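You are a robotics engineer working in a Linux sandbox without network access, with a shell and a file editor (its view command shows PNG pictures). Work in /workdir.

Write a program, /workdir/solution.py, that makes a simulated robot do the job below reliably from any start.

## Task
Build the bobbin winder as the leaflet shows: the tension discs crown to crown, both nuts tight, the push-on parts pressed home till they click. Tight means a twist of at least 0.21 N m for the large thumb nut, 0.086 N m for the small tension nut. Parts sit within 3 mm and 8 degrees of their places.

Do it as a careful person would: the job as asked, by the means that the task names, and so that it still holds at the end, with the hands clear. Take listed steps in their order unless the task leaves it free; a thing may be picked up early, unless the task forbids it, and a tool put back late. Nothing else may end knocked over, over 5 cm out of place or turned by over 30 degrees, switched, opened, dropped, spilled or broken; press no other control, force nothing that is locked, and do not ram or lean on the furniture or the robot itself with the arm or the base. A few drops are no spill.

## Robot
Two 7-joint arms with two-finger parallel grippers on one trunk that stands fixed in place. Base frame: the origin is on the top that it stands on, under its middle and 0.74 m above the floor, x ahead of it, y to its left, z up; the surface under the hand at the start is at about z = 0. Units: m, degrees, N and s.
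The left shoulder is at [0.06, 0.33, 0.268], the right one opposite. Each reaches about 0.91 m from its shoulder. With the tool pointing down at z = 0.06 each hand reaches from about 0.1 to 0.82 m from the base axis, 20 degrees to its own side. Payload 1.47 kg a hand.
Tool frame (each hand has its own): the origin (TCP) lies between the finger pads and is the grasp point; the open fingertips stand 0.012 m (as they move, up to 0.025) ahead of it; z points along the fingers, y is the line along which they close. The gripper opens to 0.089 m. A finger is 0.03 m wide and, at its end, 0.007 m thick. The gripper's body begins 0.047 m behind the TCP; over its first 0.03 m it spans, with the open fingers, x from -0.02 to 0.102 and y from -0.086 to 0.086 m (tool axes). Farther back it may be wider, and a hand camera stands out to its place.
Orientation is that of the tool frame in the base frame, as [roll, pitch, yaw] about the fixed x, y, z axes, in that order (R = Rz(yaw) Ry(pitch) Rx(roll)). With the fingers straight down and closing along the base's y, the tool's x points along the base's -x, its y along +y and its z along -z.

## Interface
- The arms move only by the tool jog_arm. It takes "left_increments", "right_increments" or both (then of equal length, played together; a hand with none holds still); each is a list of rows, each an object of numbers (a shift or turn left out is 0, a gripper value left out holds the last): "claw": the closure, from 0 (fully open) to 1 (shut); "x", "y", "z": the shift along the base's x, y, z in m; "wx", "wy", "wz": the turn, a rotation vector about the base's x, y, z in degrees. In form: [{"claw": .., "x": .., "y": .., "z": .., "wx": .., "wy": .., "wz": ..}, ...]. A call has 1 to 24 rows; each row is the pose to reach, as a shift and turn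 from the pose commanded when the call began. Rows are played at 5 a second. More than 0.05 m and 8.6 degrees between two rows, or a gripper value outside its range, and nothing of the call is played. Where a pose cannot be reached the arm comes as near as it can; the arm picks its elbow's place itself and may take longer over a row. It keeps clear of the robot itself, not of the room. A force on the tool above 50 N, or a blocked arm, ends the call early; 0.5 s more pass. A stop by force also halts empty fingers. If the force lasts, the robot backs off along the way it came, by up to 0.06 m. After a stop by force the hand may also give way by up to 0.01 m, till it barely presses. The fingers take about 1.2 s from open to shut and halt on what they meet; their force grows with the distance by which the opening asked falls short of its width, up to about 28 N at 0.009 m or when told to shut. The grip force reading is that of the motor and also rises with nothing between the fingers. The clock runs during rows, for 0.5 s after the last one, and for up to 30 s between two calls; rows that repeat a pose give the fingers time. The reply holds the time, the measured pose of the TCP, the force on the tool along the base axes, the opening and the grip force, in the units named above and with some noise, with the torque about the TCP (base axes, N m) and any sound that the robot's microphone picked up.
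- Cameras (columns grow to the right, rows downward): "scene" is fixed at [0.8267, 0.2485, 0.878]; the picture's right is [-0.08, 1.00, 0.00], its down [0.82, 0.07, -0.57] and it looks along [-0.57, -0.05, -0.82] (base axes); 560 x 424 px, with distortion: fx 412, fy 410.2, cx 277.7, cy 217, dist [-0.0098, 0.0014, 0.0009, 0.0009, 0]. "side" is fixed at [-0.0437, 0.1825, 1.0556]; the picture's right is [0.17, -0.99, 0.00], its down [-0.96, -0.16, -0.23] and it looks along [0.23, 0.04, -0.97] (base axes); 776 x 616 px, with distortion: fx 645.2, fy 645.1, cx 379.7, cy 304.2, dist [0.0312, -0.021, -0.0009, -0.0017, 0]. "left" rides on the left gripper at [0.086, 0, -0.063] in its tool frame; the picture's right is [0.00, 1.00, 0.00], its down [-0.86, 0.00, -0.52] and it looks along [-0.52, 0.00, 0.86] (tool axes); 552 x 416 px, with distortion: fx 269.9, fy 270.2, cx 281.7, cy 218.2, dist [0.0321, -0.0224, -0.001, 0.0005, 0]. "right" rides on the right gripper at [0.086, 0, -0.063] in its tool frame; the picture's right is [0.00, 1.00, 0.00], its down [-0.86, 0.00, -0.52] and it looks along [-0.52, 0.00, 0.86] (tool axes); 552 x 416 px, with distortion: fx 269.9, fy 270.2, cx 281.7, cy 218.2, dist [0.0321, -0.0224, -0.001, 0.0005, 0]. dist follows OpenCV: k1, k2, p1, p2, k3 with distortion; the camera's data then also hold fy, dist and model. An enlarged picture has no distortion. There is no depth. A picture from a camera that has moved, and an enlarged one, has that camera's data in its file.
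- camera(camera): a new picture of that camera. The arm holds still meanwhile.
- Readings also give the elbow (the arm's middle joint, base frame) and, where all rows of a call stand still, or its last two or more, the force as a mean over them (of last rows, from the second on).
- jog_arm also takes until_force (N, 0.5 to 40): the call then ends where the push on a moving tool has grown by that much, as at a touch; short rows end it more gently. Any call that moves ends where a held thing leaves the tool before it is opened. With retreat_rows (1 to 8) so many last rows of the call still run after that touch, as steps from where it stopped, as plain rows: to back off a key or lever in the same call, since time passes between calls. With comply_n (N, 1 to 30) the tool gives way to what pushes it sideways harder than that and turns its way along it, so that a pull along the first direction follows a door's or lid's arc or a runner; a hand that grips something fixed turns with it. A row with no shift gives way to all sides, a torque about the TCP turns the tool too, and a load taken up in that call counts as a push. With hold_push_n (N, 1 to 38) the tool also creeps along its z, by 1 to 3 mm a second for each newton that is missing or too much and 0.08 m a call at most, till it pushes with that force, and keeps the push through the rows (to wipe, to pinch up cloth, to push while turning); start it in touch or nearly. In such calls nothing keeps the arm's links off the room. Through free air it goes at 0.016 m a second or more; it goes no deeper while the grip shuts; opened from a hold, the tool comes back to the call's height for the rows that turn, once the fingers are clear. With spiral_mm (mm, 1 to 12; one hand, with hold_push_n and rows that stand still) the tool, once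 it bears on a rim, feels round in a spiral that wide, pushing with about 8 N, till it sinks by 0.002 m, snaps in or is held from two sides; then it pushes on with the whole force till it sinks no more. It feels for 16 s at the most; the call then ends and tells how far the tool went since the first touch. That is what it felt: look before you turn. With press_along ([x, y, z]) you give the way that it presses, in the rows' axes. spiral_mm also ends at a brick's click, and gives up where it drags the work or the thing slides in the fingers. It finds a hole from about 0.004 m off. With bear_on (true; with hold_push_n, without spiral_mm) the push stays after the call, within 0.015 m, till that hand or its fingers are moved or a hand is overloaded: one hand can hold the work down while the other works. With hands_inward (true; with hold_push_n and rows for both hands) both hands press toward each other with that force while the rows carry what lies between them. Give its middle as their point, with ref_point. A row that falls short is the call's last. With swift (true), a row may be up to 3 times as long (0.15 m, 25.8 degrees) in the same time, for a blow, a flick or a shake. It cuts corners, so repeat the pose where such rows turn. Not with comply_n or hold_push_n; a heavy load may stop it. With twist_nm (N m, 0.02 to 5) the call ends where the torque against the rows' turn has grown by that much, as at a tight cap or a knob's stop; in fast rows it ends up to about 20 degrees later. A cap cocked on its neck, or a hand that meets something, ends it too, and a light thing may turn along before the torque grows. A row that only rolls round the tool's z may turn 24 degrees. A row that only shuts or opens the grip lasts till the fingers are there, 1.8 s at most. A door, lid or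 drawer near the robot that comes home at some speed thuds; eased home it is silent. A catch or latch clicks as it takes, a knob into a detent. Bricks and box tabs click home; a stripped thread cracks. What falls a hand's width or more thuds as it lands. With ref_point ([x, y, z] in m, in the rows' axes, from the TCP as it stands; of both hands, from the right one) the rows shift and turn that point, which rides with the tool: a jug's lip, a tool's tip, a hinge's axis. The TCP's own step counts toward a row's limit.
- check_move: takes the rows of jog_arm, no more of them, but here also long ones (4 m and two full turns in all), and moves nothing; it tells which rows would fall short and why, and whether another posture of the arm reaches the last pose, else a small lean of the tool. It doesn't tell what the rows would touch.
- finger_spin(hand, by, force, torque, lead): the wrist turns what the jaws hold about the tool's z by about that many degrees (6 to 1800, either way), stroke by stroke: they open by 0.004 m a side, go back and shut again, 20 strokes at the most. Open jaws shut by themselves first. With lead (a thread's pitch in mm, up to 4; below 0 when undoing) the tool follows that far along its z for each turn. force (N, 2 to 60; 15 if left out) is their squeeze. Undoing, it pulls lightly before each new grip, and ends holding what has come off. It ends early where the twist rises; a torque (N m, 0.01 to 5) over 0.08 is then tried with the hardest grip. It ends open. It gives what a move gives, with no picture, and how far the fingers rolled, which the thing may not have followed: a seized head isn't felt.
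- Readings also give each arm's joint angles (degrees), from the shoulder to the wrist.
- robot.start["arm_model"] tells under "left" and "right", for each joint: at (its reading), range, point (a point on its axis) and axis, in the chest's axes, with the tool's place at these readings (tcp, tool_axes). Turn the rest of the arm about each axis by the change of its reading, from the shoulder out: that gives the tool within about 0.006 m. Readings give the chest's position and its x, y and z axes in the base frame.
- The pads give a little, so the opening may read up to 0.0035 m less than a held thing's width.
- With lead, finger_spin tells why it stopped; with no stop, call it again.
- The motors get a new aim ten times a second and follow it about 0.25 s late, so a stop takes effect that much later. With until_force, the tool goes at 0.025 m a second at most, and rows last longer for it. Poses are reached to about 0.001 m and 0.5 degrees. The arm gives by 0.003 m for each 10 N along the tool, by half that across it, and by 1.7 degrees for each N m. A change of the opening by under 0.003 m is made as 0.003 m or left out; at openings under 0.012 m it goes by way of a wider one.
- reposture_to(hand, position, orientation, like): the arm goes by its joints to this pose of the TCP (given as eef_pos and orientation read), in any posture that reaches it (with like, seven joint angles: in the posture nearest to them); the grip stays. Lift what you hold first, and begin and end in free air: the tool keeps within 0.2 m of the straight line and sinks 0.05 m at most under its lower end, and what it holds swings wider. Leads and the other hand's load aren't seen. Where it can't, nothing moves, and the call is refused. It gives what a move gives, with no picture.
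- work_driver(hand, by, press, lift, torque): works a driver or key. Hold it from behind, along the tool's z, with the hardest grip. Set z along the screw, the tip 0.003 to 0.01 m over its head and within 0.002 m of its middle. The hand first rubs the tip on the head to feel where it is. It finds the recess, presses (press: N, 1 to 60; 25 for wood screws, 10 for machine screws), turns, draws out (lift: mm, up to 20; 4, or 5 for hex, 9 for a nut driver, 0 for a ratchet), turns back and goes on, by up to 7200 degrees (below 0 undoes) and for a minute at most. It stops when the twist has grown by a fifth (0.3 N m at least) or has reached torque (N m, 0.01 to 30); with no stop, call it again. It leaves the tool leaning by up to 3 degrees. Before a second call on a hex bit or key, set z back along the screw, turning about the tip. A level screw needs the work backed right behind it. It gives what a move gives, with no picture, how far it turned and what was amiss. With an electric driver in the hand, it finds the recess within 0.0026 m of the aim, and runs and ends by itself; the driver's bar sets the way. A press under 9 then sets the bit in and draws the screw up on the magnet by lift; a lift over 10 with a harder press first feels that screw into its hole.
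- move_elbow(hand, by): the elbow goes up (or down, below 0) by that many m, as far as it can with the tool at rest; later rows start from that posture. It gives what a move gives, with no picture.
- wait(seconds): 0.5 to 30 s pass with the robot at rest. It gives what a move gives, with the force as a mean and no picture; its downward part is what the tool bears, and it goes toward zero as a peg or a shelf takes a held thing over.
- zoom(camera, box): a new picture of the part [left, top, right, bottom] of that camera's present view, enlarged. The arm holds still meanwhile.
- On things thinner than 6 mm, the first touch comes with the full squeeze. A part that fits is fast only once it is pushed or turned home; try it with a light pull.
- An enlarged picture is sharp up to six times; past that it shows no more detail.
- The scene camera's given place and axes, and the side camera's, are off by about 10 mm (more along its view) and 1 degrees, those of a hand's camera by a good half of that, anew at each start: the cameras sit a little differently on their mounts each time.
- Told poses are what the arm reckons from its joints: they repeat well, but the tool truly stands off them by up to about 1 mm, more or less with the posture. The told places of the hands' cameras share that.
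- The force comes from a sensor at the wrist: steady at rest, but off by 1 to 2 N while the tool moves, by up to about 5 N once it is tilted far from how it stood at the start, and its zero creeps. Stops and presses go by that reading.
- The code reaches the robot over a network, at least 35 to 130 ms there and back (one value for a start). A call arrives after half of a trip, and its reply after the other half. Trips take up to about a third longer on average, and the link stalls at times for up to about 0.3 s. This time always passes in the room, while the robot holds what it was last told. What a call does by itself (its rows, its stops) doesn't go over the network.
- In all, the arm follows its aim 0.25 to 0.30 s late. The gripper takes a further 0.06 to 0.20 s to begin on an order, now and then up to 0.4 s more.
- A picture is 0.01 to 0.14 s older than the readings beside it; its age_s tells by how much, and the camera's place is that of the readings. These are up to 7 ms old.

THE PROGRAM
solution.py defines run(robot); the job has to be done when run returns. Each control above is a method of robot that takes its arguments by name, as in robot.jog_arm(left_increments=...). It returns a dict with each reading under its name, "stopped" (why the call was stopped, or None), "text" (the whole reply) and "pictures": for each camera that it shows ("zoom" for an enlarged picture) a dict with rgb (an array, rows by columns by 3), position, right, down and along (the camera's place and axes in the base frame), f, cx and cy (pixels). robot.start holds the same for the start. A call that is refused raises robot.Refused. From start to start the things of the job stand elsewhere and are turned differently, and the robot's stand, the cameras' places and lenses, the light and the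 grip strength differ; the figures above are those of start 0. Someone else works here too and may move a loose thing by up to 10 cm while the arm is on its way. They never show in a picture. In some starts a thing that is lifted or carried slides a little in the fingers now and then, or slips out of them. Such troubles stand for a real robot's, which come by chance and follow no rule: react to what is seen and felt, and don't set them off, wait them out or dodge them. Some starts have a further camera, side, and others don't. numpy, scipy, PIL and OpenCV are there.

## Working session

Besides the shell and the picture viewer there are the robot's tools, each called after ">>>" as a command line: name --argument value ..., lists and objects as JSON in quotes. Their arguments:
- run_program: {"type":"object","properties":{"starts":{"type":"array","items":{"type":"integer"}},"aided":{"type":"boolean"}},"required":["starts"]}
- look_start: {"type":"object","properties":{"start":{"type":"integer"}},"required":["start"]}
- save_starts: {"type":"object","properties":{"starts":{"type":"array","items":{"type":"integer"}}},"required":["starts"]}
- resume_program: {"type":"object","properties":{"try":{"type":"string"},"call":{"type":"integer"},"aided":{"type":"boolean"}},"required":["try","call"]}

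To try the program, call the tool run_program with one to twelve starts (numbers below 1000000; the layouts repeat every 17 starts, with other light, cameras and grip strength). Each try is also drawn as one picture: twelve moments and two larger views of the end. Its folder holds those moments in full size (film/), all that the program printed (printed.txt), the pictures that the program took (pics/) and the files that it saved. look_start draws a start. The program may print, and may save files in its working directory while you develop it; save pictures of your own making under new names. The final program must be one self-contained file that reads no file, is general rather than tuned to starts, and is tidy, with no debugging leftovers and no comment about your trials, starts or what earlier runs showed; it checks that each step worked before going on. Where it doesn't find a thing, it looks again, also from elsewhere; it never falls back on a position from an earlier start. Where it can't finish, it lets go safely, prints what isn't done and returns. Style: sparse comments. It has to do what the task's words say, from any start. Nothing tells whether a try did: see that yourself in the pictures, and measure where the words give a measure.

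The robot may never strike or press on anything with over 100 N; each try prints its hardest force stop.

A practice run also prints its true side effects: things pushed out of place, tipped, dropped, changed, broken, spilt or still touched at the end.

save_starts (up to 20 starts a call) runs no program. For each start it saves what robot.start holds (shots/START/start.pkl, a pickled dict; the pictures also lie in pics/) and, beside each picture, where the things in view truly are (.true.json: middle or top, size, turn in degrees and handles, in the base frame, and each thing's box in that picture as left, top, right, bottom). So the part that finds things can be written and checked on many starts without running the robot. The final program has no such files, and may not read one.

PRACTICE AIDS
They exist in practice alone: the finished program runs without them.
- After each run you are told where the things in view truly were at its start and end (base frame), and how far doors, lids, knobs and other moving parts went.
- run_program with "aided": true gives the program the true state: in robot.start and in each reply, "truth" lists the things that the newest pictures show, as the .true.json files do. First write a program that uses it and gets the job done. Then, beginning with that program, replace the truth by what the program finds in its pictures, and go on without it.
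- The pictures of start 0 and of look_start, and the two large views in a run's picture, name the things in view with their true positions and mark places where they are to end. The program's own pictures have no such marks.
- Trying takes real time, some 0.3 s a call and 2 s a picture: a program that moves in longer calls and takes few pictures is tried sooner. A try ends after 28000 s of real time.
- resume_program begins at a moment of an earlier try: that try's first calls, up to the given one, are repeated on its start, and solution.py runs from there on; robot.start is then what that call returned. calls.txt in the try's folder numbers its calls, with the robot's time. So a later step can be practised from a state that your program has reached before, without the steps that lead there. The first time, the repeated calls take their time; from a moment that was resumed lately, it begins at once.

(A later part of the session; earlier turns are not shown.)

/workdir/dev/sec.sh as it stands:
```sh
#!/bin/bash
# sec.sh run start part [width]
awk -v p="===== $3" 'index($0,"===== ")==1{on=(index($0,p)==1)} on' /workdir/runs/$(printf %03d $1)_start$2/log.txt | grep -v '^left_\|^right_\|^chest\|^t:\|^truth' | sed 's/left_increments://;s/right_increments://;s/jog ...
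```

```bash
cd /workdir && dev/sec.sh 29 21 "wheel" 170 | grep -v "^ \[.*jog 2r:x=.*z=-[12]\.\|seen\|view" | head -90
```

```text
===== wheel 330.1 52.789849733
PRINT On its bush the wheel cannot pass the arm's foot, so the bush comes off and goes in after it.
 [332.8] reposture_to hand:left like:[67, -73, -28, 139, -29, 109, 48] -> [260.2 330.2 329.8] w28.1 F [-0.5 0.2 -0.3] dq 5.0 | 
 [336.0] reposture_to hand:right like:[84, 23, 0, 106, 0, 51, 114] -> [115.2 219.6 118.3] w35.3 F [-0.4 0.4 -0.1] dq 2.0 | 
 [337.2] jog 2r:claw=0.70 -> [115.2 219.5 118.1] w27.4 F [-0.5 0.5 -0.3] | 
 [338.2] jog 2r:z=-42.52 -> [115.7 219.7 76.2] w27.4 F [-0.3 0.5 0.4] | 
 [340.0] jog 6r:z=-20.48 until_force:4 -> [115.5 220. 54.8] w27.4 F [-0.3 0.4 0.1] | 
 [341.2] jog 3r:z=-3.00 until_force:3 -> [115.4 220. 52.6] w27.4 F [-0.4 0.3 0.2] | 
 [343.1] jog 3r:claw=1.00 -> [115.3 219.9 52.4] w15.8 F [-0.1 0.2 -0.1] | 
 [344.1] wait seconds:0.5 -> [115.3 219.9 52.4] w15.8 F [-0.2 0.4 0.1] | 
GRIP bush rest [-0.11 0.37 0.06 -0.09 -0.45 0. ] 0.66
 [345.2] jog 2r:z=6.00 -> [115.1 219.7 57.8] w15.8 F [-0.1 0.1 -0.5] | 
 [346.2] jog 2r:z=60.00 -> [115.2 219.5 117.5] w15.8 F [-0.6 0.5 -0.2] | 
 [349.3] reposture_to hand:left like:[101, -32, -40, 113, -20, 93, 20] -> [314.4 75.4 380.3] w28.1 F [-0.6 0.8 -0.1] dq 5.0 | 
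 [368.3] reposture_to hand:right like:[112, -50, -11, 129, -31, 67, 134] -> [103.1 21.2 486.4] w15.8 F [0.3 0.4 0.2] dq 6.0 | 
 REFUSED reposture_to {'hand': 'right', 'position': '[-0.023, -0.092, 0.431]', 'orientation': '[-138.401, 8.88, 5.945]', 'like': '[147.443, -78.992, -8.915, 147.077, -33.
 [369.5] reposture_to hand:right like:[127, -64, -8, 138, -30, 71, 134] -> [ 25.2 -36.7 465.6] w15.8 F [0.5 0.3 0. ] dq 4.0 | 
 [370.7] reposture_to hand:right like:[147, -79, -9, 147, -34, 77, 138] -> [-23.1 -91.8 431.5] w15.8 F [ 0.1 0.3 -0.2] dq 7.0 | 
 [372.7] reposture_to hand:right like:[133, -15, 0, 156, -1, 40, 119] -> [-163.2 -89.7 102. ] w15.8 F [-0.6 0.3 0.2] dq 4.0 | 
 [373.8] jog 2r:z=-54.00 -> [-164.2 -89.7 48. ] w15.8 F [-0.3 0.1 0.2] | 
 [376.8] jog 11r:z=-15.50 until_force:3 -> [-163.6 -89.8 34.2] w15.8 F [-0.5 0.2 0.7] stopped in row 11 (right hand): the force on the tool changed by as much as was aske
 [378.0] jog 2r:claw=0.69 -> [-163.6 -89.8 34.2] w28.1 F [-0.6 0.5 0. ] | 
 [379.0] jog 2r:z=68.23 -> [-163.9 -89.6 103.1] w28.1 F [-0.6 0.3 0.2] | 
 [385.4] reposture_to hand:left like:[69, -52, -33, 115, -27, 110, 38] -> [330.7 328.6 420.1] w28.1 F [-0.8 0.8 0.1] dq 2.0 | 
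 [396.7] reposture_to hand:right like:[114, -95, -12, 177, 24, 81, 138] -> [-106.7 -214.4 246. ] w28.1 F [-1.5 0. -0.5] dq 4.0 | 
 [400.4] reposture_to hand:right like:[69, 14, 0, 121, 0, 45, 100] -> [236.4 133.6 104.3] w28.1 F [-0.6 0.1 0. ] dq 0.0 | 
 [401.9] jog 2r:claw=0.52 -> [236.3 133.6 104.3] w42.8 F [-0.8 0.2 0.3] | 
 [403.0] wait seconds:0.5 -> [236.3 133.6 104.3] w42.8 F [-0.7 0.1 0.2] | 
 crank False [90.41 0.17 -0.02] (0.7169882992501927, 58.13185608623121)
PICK wheel right cost 4.6 lean 0 off [-1.1 -0.61 0.01] [ -0.01 0.01 -166.89] grip [-0. 0. 36.35]
 [409.9] reposture_to hand:right like:[69, 14, 0, 121, 0, 45, 1] -> [236.3 132.6 104.8] w42.8 F [-0.5 0.2 0.2] dq 3.0 | 
 [411.0] jog 2r:claw=0.52 -> [236.3 132.6 104.9] w42.8 F [-0.4 0.2 0.3] | 
 [412.0] wait seconds:0.5 -> [236.3 132.6 104.9] w42.8 F [-0.4 0.3 0.2] | 
 crank False [-167.44 0.23 -0.04] (0.8605967129465814, 58.13185608623121)
PICK wheel right cost 3.5 lean 0 off [ 0.78 -0.39 0. ] [-0.02 -0. 0.35] grip [ 0. 0. 36.35]
 [413.5] jog 2r:x=0.78 y=-0.38 z=-49.29 wx=-0.02 wy=-0.00 wz=0.35 -> [236.4 132.2 54.9] w42.8 F [-1.1 0.1 0.3] | 
 [414.9] jog 4r:z=-15.71 until_force:4 -> [236.4 132.5 39. ] w42.8 F [-0.3 0. 0. ] | 
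 [416.1] jog 3r:z=-3.00 until_force:3 -> [236.3 132.7 36. ] w42.8 F [-0.5 0.3 0.3] | 
 [417.8] jog 3r:claw=1.00 -> [236.5 132.4 37.1] w31.7 F [-0.4 0.2 0. ] | 
 [418.8] wait seconds:0.5 -> [236.5 132.4 37.1] w31.7 F [-0.7 -0.1 0.3] | 
GRIP wheel rest [ 0.15 0.24 -0.58 0.12 -0.14 0.11] 0.90
 [419.9] jog 2r:z=6.00 -> [236.8 132.2 41.9] w31.7 F [-0.6 0.1 -2.7] | 
 [421.1] jog 2r:z=62.00 -> [236.4 132.2 104.3] w31.7 F [-0.6 0. -2.4] | 
 [423.5] reposture_to hand:left like:[84, -52, -33, 115, -27, 110, 38] -> [320.4 260.7 420.2] w28.1 F [-0.5 0.3 0.2] dq 5.0 | 
 [426.6] reposture_to hand:right like:[84, 20, 0, 105, 0, 55, 115] -> [115.6 218.1 142.2] w31.7 F [-0.6 0.3 -2.2] dq 1.0 | 
 [427.7] wait seconds:0.5 -> [115.6 217.9 142. ] w31.7 F [-0.5 0.2 -2.4] | 
 likely [ 0.08 0.04 -0.17 -0.04 0.14 -0.23] 0.90 free [ 0.1 0.04 -0.18 -0.04 0.16 -0.25] 0.91
GRIP wheel [ 0.08 0.04 -0.17 -0.04 0.14 -0.23] 0.90
HOME wheel [0. 0.] 0.00 0
 common shift [ 0.04 0.08 -0.23]
 [431.2] jog 3r:x=0.05 y=0.10 z=-43.29 wx=0.10 wy=0.10 wz=-0.23 -> [114.9 218.3 98.9] w31.7 F [-0.5 0.1 -2.5] | 
 ease h 44.37 off [-0.13 -0.51] F [0. 0. 0.] drift [0. 0.] rot [-0.14 -0.02 0.1 ] w 31.7 
 ease h 41.77 off [ 0.17 -0.41] F [-0.1 0.1 0.2] drift [ 0.25 -0.06] rot [-0.14 -0.02 -0. ] w 31.7 
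 ease h 39.87 off [-0.03 -0.21] F [0. 0.3 0.2] drift [0.45 0.03] rot [-0.14 -0.02 0.1 ] w 31.7 
 ease h 37.97 off [ 0.27 -0.01] F [-0.2 0. 0. ] drift [0.55 0.05] rot [-0.14 -0.02 -0. ] w 31.7 
 ease h 35.87 off [0.57 0.09] F [-0.2 0.3 0.1] drift [0.53 0.19] rot [-0.14 -0.02 -0. ] w 31.7 
 ease h 33.97 off [0.07 0.69] F [-0.1 0.4 0.1] drift [0.47 0.51] rot [-0.14 -0.02 -0. ] w 31.7 
 ease h 32.07 off [-0.43 -0.21] F [ 0. -0.1 0.1] drift [0.11 0.6 ] rot [-0.14 -0.02 -0. ] w 31.7 
 ease h 30.17 off [-0.53 -0.21] F [-0.1 -0.1 0.1] drift [0.22 0.37] rot [-0.14 -0.02 0.1 ] w 31.7 
 [439.3] jog 5r:x=0.10 y=-0.25 z=-19.17 wx=0.00 wy=-0.00 wz=-0.00 until_force:4 -> [115.4 218.7 83.8] w31.7 F [-0.6 0.1 -2.5] stopped in row 2 (right hand): the force on 
 ease h 29.27 off [-0.53 -0.01] F [-0.1 0. 0. ] drift [0.31 0.09] rot [-0.14 -0.02 0.1 ] w 31.7 
 ease h 27.57 off [0.97 0.09] F [-0.2 0.5 0.2] drift [ 0.3 -0.17] rot [-0.14 -0.02 -0. ] w 31.7 
 ease h 25.47 off [-0.23 -0.01] F [-0.1 0.1 0.2] drift [0.23 0.37] rot [-0.14 -0.02 -0. ] w 31.7 
 [442.4] jog 2r:y=-0.10 z=-2.00 -> [115.4 218.2 78.2] w31.7 F [-0.7 0.2 -2.6] | 
 ease h 23.67 off [-0.03 -0.01] F [-0.2 0.1 -0.1] drift [0.23 0.27] rot [-0.14 -0.02 -0. ] w 31.7 
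 [443.8] jog 4r:x=-0.01 y=0.04 z=-12.67 wx=0.01 wy=-0.00 wz=-0.00 until_force:4 -> [115.3 218.4 64.8] w31.7 F [-0.5 0.2 -2.3] | 
 ease h 10.27 off [-0.23 -0.11] F [0. 0.1 0.2] drift [0.21 0.27] rot [-0.14 -0.02 -0. ] w 31.7 
 ease h 8.67 off [-0.13 -0.31] F [0. 0.2 0.3] drift [0.26 0.17] rot [-0.14 -0.02 -0. ] w 31.7 
 [445.8] jog 2r:x=0.15 y=-0.06 z=-0.67 wx=-0.00 wy=0.00 wz=0.00 -> [115.2 218.1 62.1] w31.7 F [-0.5 0.3 -2.5] | 
 ease h 7.57 off [ 0.07 -0.21] F [0. 0.2 0. ] drift [0.42 0.13] rot [-0.14 -0.02 -0. ] w 31.7 
 ease h 7.57 off [2.78 0.75] F [0. 0. 0.] drift [0. 0.] rot [-0.14 -0.02 -0. ] w 31.7 
 [446.8] jog 2r:x=-1.76 y=4.04 z=-4.57 wx=0.01 wy=-0.00 wz=-0.00 until_force:4 -> [114.1 221.5 57.8] w31.7 F [-0.6 0.1 -2.3] | 
 ease h 3.27 off [-0.57 -0.37] F [-0.1 -0.2 0.2] drift [-0.38 1.39] rot [-0.23 0.03 0.1 ] w 31.7 
 ease h 1.27 off [-0.32 -0.44] F [-0.1 -0.1 0.2] drift [-0.21 1.08] rot [-0.14 -0.02 -0. ] w 31.7 
 ease h 0.37 off [-0.71 -0.36] F [-1.5 0.4 4.4] drift [0. 0.91] rot [-0.01 0.02 0.1 ] w 31.7 
 ease h 0.27 off [-0.66 -0.22] F [-1.1 0.4 7.8] drift [0. 0.61] rot [ 0.08 -0.04 0.1 ] w 31.7 stuck
 [451.4] jog 1r:x=0.11 y=1.05 z=2.91 wx=0.22 wy=-0.02 wz=0.00 -> [115.1 220.6 54.9] w31.7 F [-1.7 0.9 0.9] | 
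EASED wheel h 0.27 way 23.9 lift 0.0 snaps 0
 [452.9] jog 2r:claw=0.55 -> [114.8 220.7 54. ] w39.6 F [-0.7 0.1 0.3] | 
 [453.7] jog 3r:z=87.03 -> [114.6 221.3 64.4] w39.6 F [-0.6 0.3 0.3] | right hand out of reach, approached as far as the arm can: row 1 (row 1: the arm would meet the oth
 [454.7] wait seconds:0.5 -> [114.6 220.8 63.9] w39.6 F [-0.6 0.2 0.3] | 
 common shift [-0.22 -0.07 -0.12]
CHECK wheel [ 0.61 0.04 0.4 -0.01 -0.07 0.03] 0.91
```

```bash
cd /workdir && dev/sec.sh 29 21 "bush" 230 | grep -v "^ \[.*jog 2r:x=.*z=-[12]\.\|seen\|view" | tail -48 | cut -c1-170; dev/sec.sh 29 21 "large nut" 400 | grep -v "^ \[.*jog 2r:x=.*z=-[12]\.\|seen\|view\|jog 3r:.*wz=-2.20" | sed -n 30,75p
```

```text
 REFUSED reposture_to {'hand': 'right', 'position': '[0.115, 0.22, 0.129]', 'orientation': '[180.0, 0.0, -30.0]', 'like': '[119.309, 27.333, -40.106, 104.756, 21.022, 55.
 [529.3] reposture_to hand:right like:[110, 26, -29, 105, 15, 55, 104] -> [116. 215.8 116.3] w23.8 F [-0.6 0.4 0.1] dq 3.0 | 
 REFUSED reposture_to {'hand': 'right', 'position': '[0.115, 0.22, 0.129]', 'orientation': '[180.0, 0.0, -30.0]', 'like': '[119.309, 27.333, -40.106, 104.756, 21.022, 55.
 [531.0] reposture_to hand:left like:[84, -52, -33, 115, -27, 110, 38] -> [320.6 261.3 420.4] w28.1 F [ 0.3 0.2 -0.5] dq 5.0 | 
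 [531.9] reposture_to hand:right like:[108, 23, -27, 103, 12, 58, 106] -> [115.6 216.8 141.6] w23.8 F [-0.8 0.8 0.5] dq 0.0 | 
 [534.0] reposture_to hand:right like:[49, 26, 41, 104, -20, 57, 128] -> [115.2 220.8 141.4] w23.8 F [-0.7 0.4 0.1] dq 1.0 | 
 [534.8] reposture_to hand:right like:[49, 27, 40, 105, -21, 56, 128] -> [114.7 220.2 128.7] w23.8 F [-0.5 0.2 0.3] dq 2.0 | 
 [536.3] jog 2r:claw=0.88 -> [114.7 220. 128.6] w9.7 F [-0.4 0.3 0.2] | 
 [537.1] jog 1r:z=-38.00 -> [114.3 220.9 91.5] w9.7 F [-0.4 -0.2 0.3] | 
 ease h 24.01 off [-0.47 0.74] F [0. 0. 0.] drift [0. 0.] rot [-0.09 0.05 0.1 ] w 9.7 
 ease h 21.31 off [ 0.53 -0.36] F [-0.1 0.4 -0.1] drift [ 0.24 -0.37] rot [-0.09 0.05 0.1 ] w 9.7 
 ease h 19.01 off [ 0.33 -0.06] F [-0.3 0.6 -0.3] drift [-0.04 -0.15] rot [-0.09 0.05 0.1 ] w 9.7 
 ease h 17.11 off [-0.67 -0.56] F [0.1 0.5 0. ] drift [-0.24 -0.05] rot [-0.09 0.05 0.1 ] w 9.7 
 [541.2] jog 4r:x=0.35 y=0.34 z=-14.11 until_force:4 -> [115. 221.2 83.7] w9.7 F [-0.5 0.1 0.6] stopped in row 3 (right hand): the force on the tool changed by as much as
 ease h 16.21 off [0.23 1.04] F [-0.1 0.3 0.3] drift [0.11 0.29] rot [-0.09 0.05 0.1 ] w 9.7 
 ease h 16.11 off [0.25 0.98] F [-0.8 0.3 3.4] drift [-0.01 -0.19] rot [ 0. -0. 0.1] w 9.7 stuck
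 ease h 16.11 off [0.17 0.82] F [-0.3 0.7 4.7] drift [-0.23 -0.65] rot [ 0.09 -0.05 0.1 ] w 9.7 stuck
 ease h 16.01 off [-0.01 0.56] F [-0.9 0.8 7.6] drift [-0.35 -0.98] rot [-0.05 -0.09 0.1 ] w 9.7 stuck
 ease h 16.21 off [-0.09 0.3 ] F [-0.1 0.7 9. ] drift [-0.45 -1.16] rot [ 0.04 -0.14 0.1 ] w 9.7 stuck
 ease h 16.11 off [0.01 0.3 ] F [-0.1 0.1 10.8] drift [-0.42 -1.22] rot [ 0.04 -0.14 0.1 ] w 9.7 stuck
 ease h 16.11 off [-0.09 0.2 ] F [-0.1 1.2 13.5] drift [-0.44 -1.36] rot [ 0.26 -0.15 0.1 ] w 10.1 stuck
 ease h 16.01 off [-0.07 0.34] F [-0.1 -1. 17. ] drift [-0.41 -1.32] rot [-0.09 0.05 0.1 ] w 9.7 stuck
 ease h 16.01 off [-0.05 0.08] F [-0.2 0.6 17.8] drift [-0.38 -1.61] rot [ 0. -0. 0.1] w 10.1 stuck
 [550.3] jog 2r:y=-0.13 z=-1.50 wx=-0.03 wy=0.01 wz=-0.00 -> [114.7 220.2 83.4] w10.1 F [-0.4 0.1 19.7] | 
 ease h 15.91 off [-0.03 0.12] F [ 0. 0.3 19.4] drift [-0.38 -1.58] rot [ 0.09 -0.05 0.1 ] w 10.1 stuck
 ease h 15.71 off [-0.21 -1.33] F [ 0.5 8.4 18.4] drift [-0.36 -1.6 ] rot [-0.04 0.14 -0.3 ] w 10.8 stuck
 ease h 14.71 off [-0.02 -0.93] F [-0.2 5.1 19.9] drift [-0.2 0.07] rot [-0.26 0.15 -0.3 ] w 10.4 
 ease h 14.31 off [-0.03 -0.53] F [ 0.2 0.9 24.2] drift [-0.21 1.15] rot [-0.48 0.17 -0.4 ] w 10.4 stuck
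 ease h 14.11 off [ 0.08 -0.13] F [ 0.4 2.2 25.3] drift [-0.17 1.52] rot [-0.26 0.15 -0.4 ] w 10.4 stuck
 [555.5] jog 2r:y=0.11 z=-1.49 wx=-0.05 wy=0.01 wz=-0.00 -> [114.7 220.1 80.3] w10.4 F [-0.2 1.7 27.2] | 
 ease h 12.81 off [-0.12 -0.13] F [ 0.2 1.9 26.9] drift [-0.17 1.85] rot [-0.26 0.15 -0.4 ] w 10.4 
 ease h 11.31 off [-0.16 0.19] F [-1. 0.7 27. ] drift [-0.08 2.15] rot [-0.43 0.25 -0.3 ] w 10.4 
 ease h 9.11 off [-0.22 0.07] F [-0.9 -0.3 27.9] drift [-0.12 2.14] rot [-0.48 0.16 -0.3 ] w 10.4 
 [558.6] jog 2r:y=-0.25 z=-1.99 wx=-0.04 wy=0.01 wz=-0.00 -> [114.8 220.5 74.4] w10.4 F [-0.5 1.3 27.5] | 
 ease h 6.91 off [-0. 0.21] F [-0.1 1.5 27.2] drift [-0.12 2.06] rot [-0.4 0.11 -0.4 ] w 10.4 
 [559.6] jog 2r:y=0.21 z=-1.99 wx=0.03 wy=-0.01 wz=0.00 -> [114.6 220.5 73.4] w10.4 F [-0.5 0.9 27.8] | 
 ease h 5.91 off [-0.2 0.21] F [-0.1 1.1 27.5] drift [-0.13 2.14] rot [-0.4 0.11 -0.4 ] w 10.4 
 ease h 3.61 off [ 0.18 -0.03] F [-0.7 -0.5 28.8] drift [-0.04 2.17] rot [-0.48 0.16 -0.3 ] w 10.4 
 ease h 1.61 off [-0.1 0.01] F [ 0. 0.3 28.2] drift [-0.21 2.12] rot [-0.4 0.11 -0.4 ] w 10.4 
 ease h -0.59 off [-0. -0.19] F [ 0.2 0.2 28.2] drift [-0.16 2.15] rot [-0.4 0.11 -0.4 ] w 10.4 
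 ease h -0.99 off [ 0.08 -0.03] F [-0.4 -2.6 31.8] drift [-0.13 2.27] rot [-0.48 0.16 -0.3 ] w 11.2 stuck
 [565.5] jog 3r:x=0.11 y=5.60 z=7.04 wx=1.17 wy=-0.32 wz=0.07 -> [115.2 221.4 66.7] w11.2 F [ 0.3 -5.4 23.8] | 
PRESSED bush h -0.99 snaps 0
 [566.6] jog 2r:z=62.49 -> [115. 217.5 115.3] w10.4 F [-0.6 0.3 0.2] | 
 [568.0] jog 2r:claw=0.71 -> [114.9 217.4 115.1] w25.6 F [-0.7 0.5 0.1] | 
 [569.1] wait seconds:0.5 -> [114.9 217.4 115.1] w25.6 F [-0.5 0.1 0.2] | 
 common shift [ 0.22 -0.73 0.33]
CHECK bush [ 0. -0.02 -0. -1.04 0.73 -0. ] 0.81
 REFUSED reposture_to {'hand': 'right', 'position': '[-0.033, 0.262, 0.099]', 'orientation': '[180.0, 18.0, -105.0]', 'like': '[63.956, 31.38, 40.09, 109.864, -47.322, 36.806, -121.515]'} reposture_to was refused: it found no way there; nothing moved
 [633.8] reposture_to hand:right like:[74, 31, 35, 101, -43, 47, -121] -> [-58.6 275.5 134.2] w32.8 F [0.2 0.6 0.3] dq 1.0 | 
 REFUSED reposture_to {'hand': 'right', 'position': '[-0.033, 0.262, 0.099]', 'orientation': '[180.0, 18.0, -105.0]', 'like': '[63.956, 31.38, 40.09, 109.864, -47.322, 36.806, -121.515]'} reposture_to was refused: it found no way there; nothing moved
 [634.9] reposture_to hand:right like:[69, 31, 38, 106, -46, 42, -121] -> [-44.3 269.8 115.4] w32.8 F [0. 0.2 0.4] dq 1.0 | 
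 REFUSED reposture_to {'hand': 'right', 'position': '[-0.033, 0.262, 0.099]', 'orientation': '[180.0, 18.0, -105.0]', 'like': '[63.956, 31.38, 40.09, 109.864, -47.322, 36.806, -121.515]'} reposture_to was refused: it found no way there; nothing moved
 [636.9] reposture_to hand:right like:[70, 36, 40, 101, -50, 51, -89] -> [-39.8 266. 98.8] w32.8 F [0.2 0.1 0.8] dq 0.0 | 
 [638.9] jog 2r:claw=0.00 -> [-39.5 265.9 98.7] w88.6 F [0.2 0.2 0.9] | 
 [639.9] wait seconds:0.5 -> [-39.5 265.9 98.6] w88.6 F [0.2 0.1 0.7] | 
 [643.5] reposture_to hand:right like:[69, 33, 41, 101, -48, 53, -91] -> [-40. 265.4 122.6] w88.6 F [0.3 0.4 0.8] dq 0.0 | 
 REFUSED reposture_to {'hand': 'right', 'position': '[-0.033, 0.269, 0.122]', 'orientation': '[180.0, -0.001, -111.029]', 'like': '[98.776, 32.018, 0.0, 90.688, -0.004, 57.294, -150.187]'} reposture_to was refused: it found no way there; nothing moved
 REFUSED reposture_to {'hand': 'right', 'position': '[-0.027, 0.256, 0.102]', 'orientation': '[-174.282, 6.256, -123.315]', 'like': '[83.938, 32.609, 20.8, 95.894, -23.952, 55.297, -120.594]'} reposture_to was refused: it found no way there; nothing moved
 [644.7] reposture_to hand:right like:[77, 33, 31, 98, -36, 54, -106] -> [-32. 257.9 107. ] w88.6 F [-0.2 0.2 0.8] dq 1.0 | 
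 REFUSED reposture_to {'hand': 'right', 'position': '[-0.027, 0.256, 0.102]', 'orientation': '[-174.282, 6.256, -123.315]', 'like': '[83.938, 32.609, 20.8, 95.894, -23.952, 55.297, -120.594]'} reposture_to was refused: it found no way there; nothing moved
 [651.1] reposture_to hand:right like:[90, 39, 37, 42, 36, 117, 45] -> [-264.5 88.4 487.5] w88.6 F [-2.2 -0.5 -0.4] dq 2.0 | 
 REFUSED reposture_to {'hand': 'right', 'position': '[-0.03, 0.268, 0.097]', 'orientation': '[-179.999, 0.001, 83.971]', 'like': '[98.569, 33.772, -0.0, 92.229, -0.004, 53.998, 14.605]'} reposture_to was refused: it found no way there; nothing moved
 [652.7] reposture_to hand:right like:[94, 36, 19, 67, 18, 85, 30] -> [-213.3 217.8 255.3] w88.6 F [-0.9 -0.2 -0.4] dq 2.0 | 
 REFUSED reposture_to {'hand': 'right', 'position': '[-0.03, 0.268, 0.097]', 'orientation': '[-179.999, 0.001, 83.971]', 'like': '[98.569, 33.772, -0.0, 92.229, -0.004, 53.998, 14.605]'} reposture_to was refused: it found no way there; nothing moved
 [653.9] reposture_to hand:right like:[95, 35, 11, 80, 8, 69, 22] -> [-129.4 254.3 162.2] w88.6 F [-0.3 0. -0.1] dq 2.0 | 
 REFUSED reposture_to {'hand': 'right', 'position': '[-0.03, 0.268, 0.097]', 'orientation': '[-179.999, 0.001, 83.971]', 'like': '[98.569, 33.772, -0.0, 92.229, -0.004, 53.998, 14.605]'} reposture_to was refused: it found no way there; nothing moved
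 [656.5] reposture_to hand:right like:[85, 27, 30, 74, 17, 78, -19] -> [-226. 212.4 336.5] w88.6 F [-0.9 0. -0.5] dq 1.0 | 
 [658.5] reposture_to hand:right like:[78, 34, 41, 85, -44, 56, -28] -> [-117.5 322.1 223.6] w88.6 F [0.4 0.1 0.8] dq 0.0 | 
 REFUSED reposture_to {'hand': 'right', 'position': '[-0.034, 0.265, 0.096]', 'orientation': '[180.0, 11.999, -111.029]', 'like': '[65.827, 34.594, 40.099, 103.671, -40.645, 44.818, -121.842]'} reposture_to was refused: it found no way there; nothing moved
 [660.2] reposture_to hand:right like:[72, 34, 41, 95, -42, 50, -75] -> [-75.2 298.9 157.4] w88.6 F [0.4 0.4 0.8] dq 0.0 | 
 REFUSED reposture_to {'hand': 'right', 'position': '[-0.034, 0.265, 0.096]', 'orientation': '[180.0, 11.999, -111.029]', 'like': '[65.827, 34.594, 40.099, 103.671, -40.645, 44.818, -121.842]'} reposture_to was refused: it found no way there; nothing moved
 [661.5] reposture_to hand:right like:[69, 34, 41, 99, -42, 47, -98] -> [-54.6 283.2 126.9] w88.6 F [0.1 0.4 0.6] dq 1.0 | 
 REFUSED reposture_to {'hand': 'right', 'position': '[-0.034, 0.265, 0.096]', 'orientation': '[180.0, 11.999, -111.029]', 'like': '[65.827, 34.594, 40.099, 103.671, -40.645, 44.818, -121.842]'} reposture_to was refused: it found no way there; nothing moved
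 REFUSED reposture_to {'hand': 'right', 'position': '[-0.03, 0.268, 0.097]', 'orientation': '[179.999, -0.001, -96.029]', 'like': '[67.49, 41.073, 40.104, 90.984, -29.602, 58.977, -147.746]'} reposture_to was refused: it found no way there; nothing moved
 [663.5] reposture_to hand:right like:[68, 38, 41, 95, -36, 53, -123] -> [-40.1 277.1 111.4] w88.6 F [-0.1 0.2 0.5] dq 0.0 | 
 REFUSED reposture_to {'hand': 'right', 'position': '[-0.03, 0.268, 0.097]', 'orientation': '[179.999, -0.001, -96.029]', 'like': '[67.49, 41.073, 40.104, 90.984, -29.602, 58.977, -147.746]'} reposture_to was refused: it found no way there; nothing moved
 REFUSED reposture_to {'hand': 'right', 'position': '[-0.035, 0.273, 0.104]', 'orientation': '[-179.201, 3.694, -105.375]', 'like': '[67.545, 39.586, 40.652, 92.942, -32.851, 56.389, -135.323]'} reposture_to was refused: it found no way there; nothing moved
 [665.8] reposture_to hand:right like:[68, 38, 53, 92, -11, 48, -80] -> [-223.8 255.8 202.2] w88.6 F [-0.6 0.1 -0.3] dq 0.0 | 
 REFUSED reposture_to {'hand': 'right', 'position': '[-0.03, 0.268, 0.097]', 'orientation': '[-179.999, 0.001, 83.971]', 'like': '[67.501, 41.095, 40.104, 90.948, -29.611, 58.993, 32.255]'} reposture_to was refused: it found no way there; nothing moved
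 [667.8] reposture_to hand:right like:[68, 39, 47, 92, -20, 53, -24] -> [-131.9 267.7 144.9] w88.6 F [-0.4 0.4 -0.1] dq 0.0 | 
 REFUSED reposture_to {'hand': 'right', 'position': '[-0.03, 0.268, 0.097]', 'orientation': '[-179.999, 0.001, 83.971]', 'like': '[67.501, 41.095, 40.104, 90.948, -29.611, 58.993, 32.255]'} reposture_to was refused: it found no way there; nothing moved
 REFUSED reposture_to {'hand': 'right', 'position': '[-0.082, 0.27, 0.12]', 'orientation': '[-174.823, -4.357, 112.299]', 'like': '[67.851, 40.098, 43.252, 91.474, -24.855, 55.897, 4.177]'} reposture_to was refused: it found no way there; nothing moved
 REFUSED reposture_to {'hand': 'right', 'position': '[-0.03, 0.273, 0.097]', 'orientation': '[179.999, 19.999, -96.029]', 'like': '[99.022, 25.197, -0.016, 113.244, -13.261, 22.739, -153.566]'} reposture_to was refused: it found no way there; nothing moved
 [670.5] reposture_to hand:right like:[84, 32, 23, 103, -17, 38, -89] -> [-95.4 265.2 90.8] w88.6 F [-0.3 0.2 0.2] dq 2.0 | 
 REFUSED reposture_to {'hand': 'right', 'position': '[-0.03, 0.273, 0.097]', 'orientation': '[179.999, 19.999, -96.029]', 'like': '[99.022, 25.197, -0.016, 113.244, -13.261, 22.739, -153.566]'} reposture_to was refused: it found no way there; nothing moved
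 [672.0] reposture_to hand:right like:[91, 29, 12, 108, -16, 30, -121] -> [-64.7 267.2 86.3] w88.6 F [0.1 0.2 0.5] dq 1.0 | 
 REFUSED reposture_to {'hand': 'right', 'position': '[-0.03, 0.273, 0.097]', 'orientation': '[179.999, 19.999, -96.029]', 'like': '[99.022, 25.197, -0.016, 113.244, -13.261, 22.739, -153.566]'} reposture_to was refused: it found no way there; nothing moved
 REFUSED reposture_to {'hand': 'right', 'position': '[-0.033, 0.269, 0.097]', 'orientation': '[180.0, -0.001, -111.029]', 'like': '[98.776, 33.919, -0.0, 91.989, -0.004, 54.092, -150.187]'} reposture_to was refused: it found no way there; nothing moved
 [675.5] reposture_to hand:right like:[94, 31, 7, 100, -8, 42, -135] -> [-40.8 270.9 87.7] w88.6 F [-0.2 0.3 0.5] dq 3.0 | 
 REFUSED reposture_to {'hand': 'right', 'position': '[-0.033, 0.269, 0.097]', 'orientation': '[180.0, -0.001, -111.029]', 'like': '[98.776, 33.919, -0.0, 91.989, -0.004, 54.092, -150.187]'} reposture_to was refused: it found no way there; nothing moved
 REFUSED reposture_to {'hand': 'right', 'position': '[-0.034, 0.27, 0.091]', 'orientation': '[179.32, 3.26, -115.456]', 'like': '[95.088, 32.81, 5.0, 95.844, -5.352, 48.496, -141.894]'} reposture_to was refused: it found no way there; nothing moved
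 [682.4] reposture_to hand:right like:[78, 30, 39, 95, 14, 53, 43] -> [-234.2 216.9 201.6] w88.6 F [-0.5 0. -0.7] dq 1.0 | 
 REFUSED reposture_to {'hand': 'right', 'position': '[-0.03, 0.268, 0.097]', 'orientation': '[-179.999, 0.001, 83.971]', 'like': '[98.569, 33.772, -0.0, 92.229, -0.004, 53.998, 14.605]'} reposture_to was refused: it found no way there; nothing moved
```

```bash
cd /workdir && ls && wc -l src/*
```

```text
build.sh
dev
kin0.py
lib0.py
pics
runs
sheet.py
shots
solution.py
src
src_v1
start0
v
    90 src/00_head.py
   344 src/10_vision.py
   443 src/20_arm.py
   129 src/30_kit.py
   187 src/40_find.py
   292 src/45_parts.py
   257 src/50_pick.py
   365 src/60_job.py
  2107 total
```

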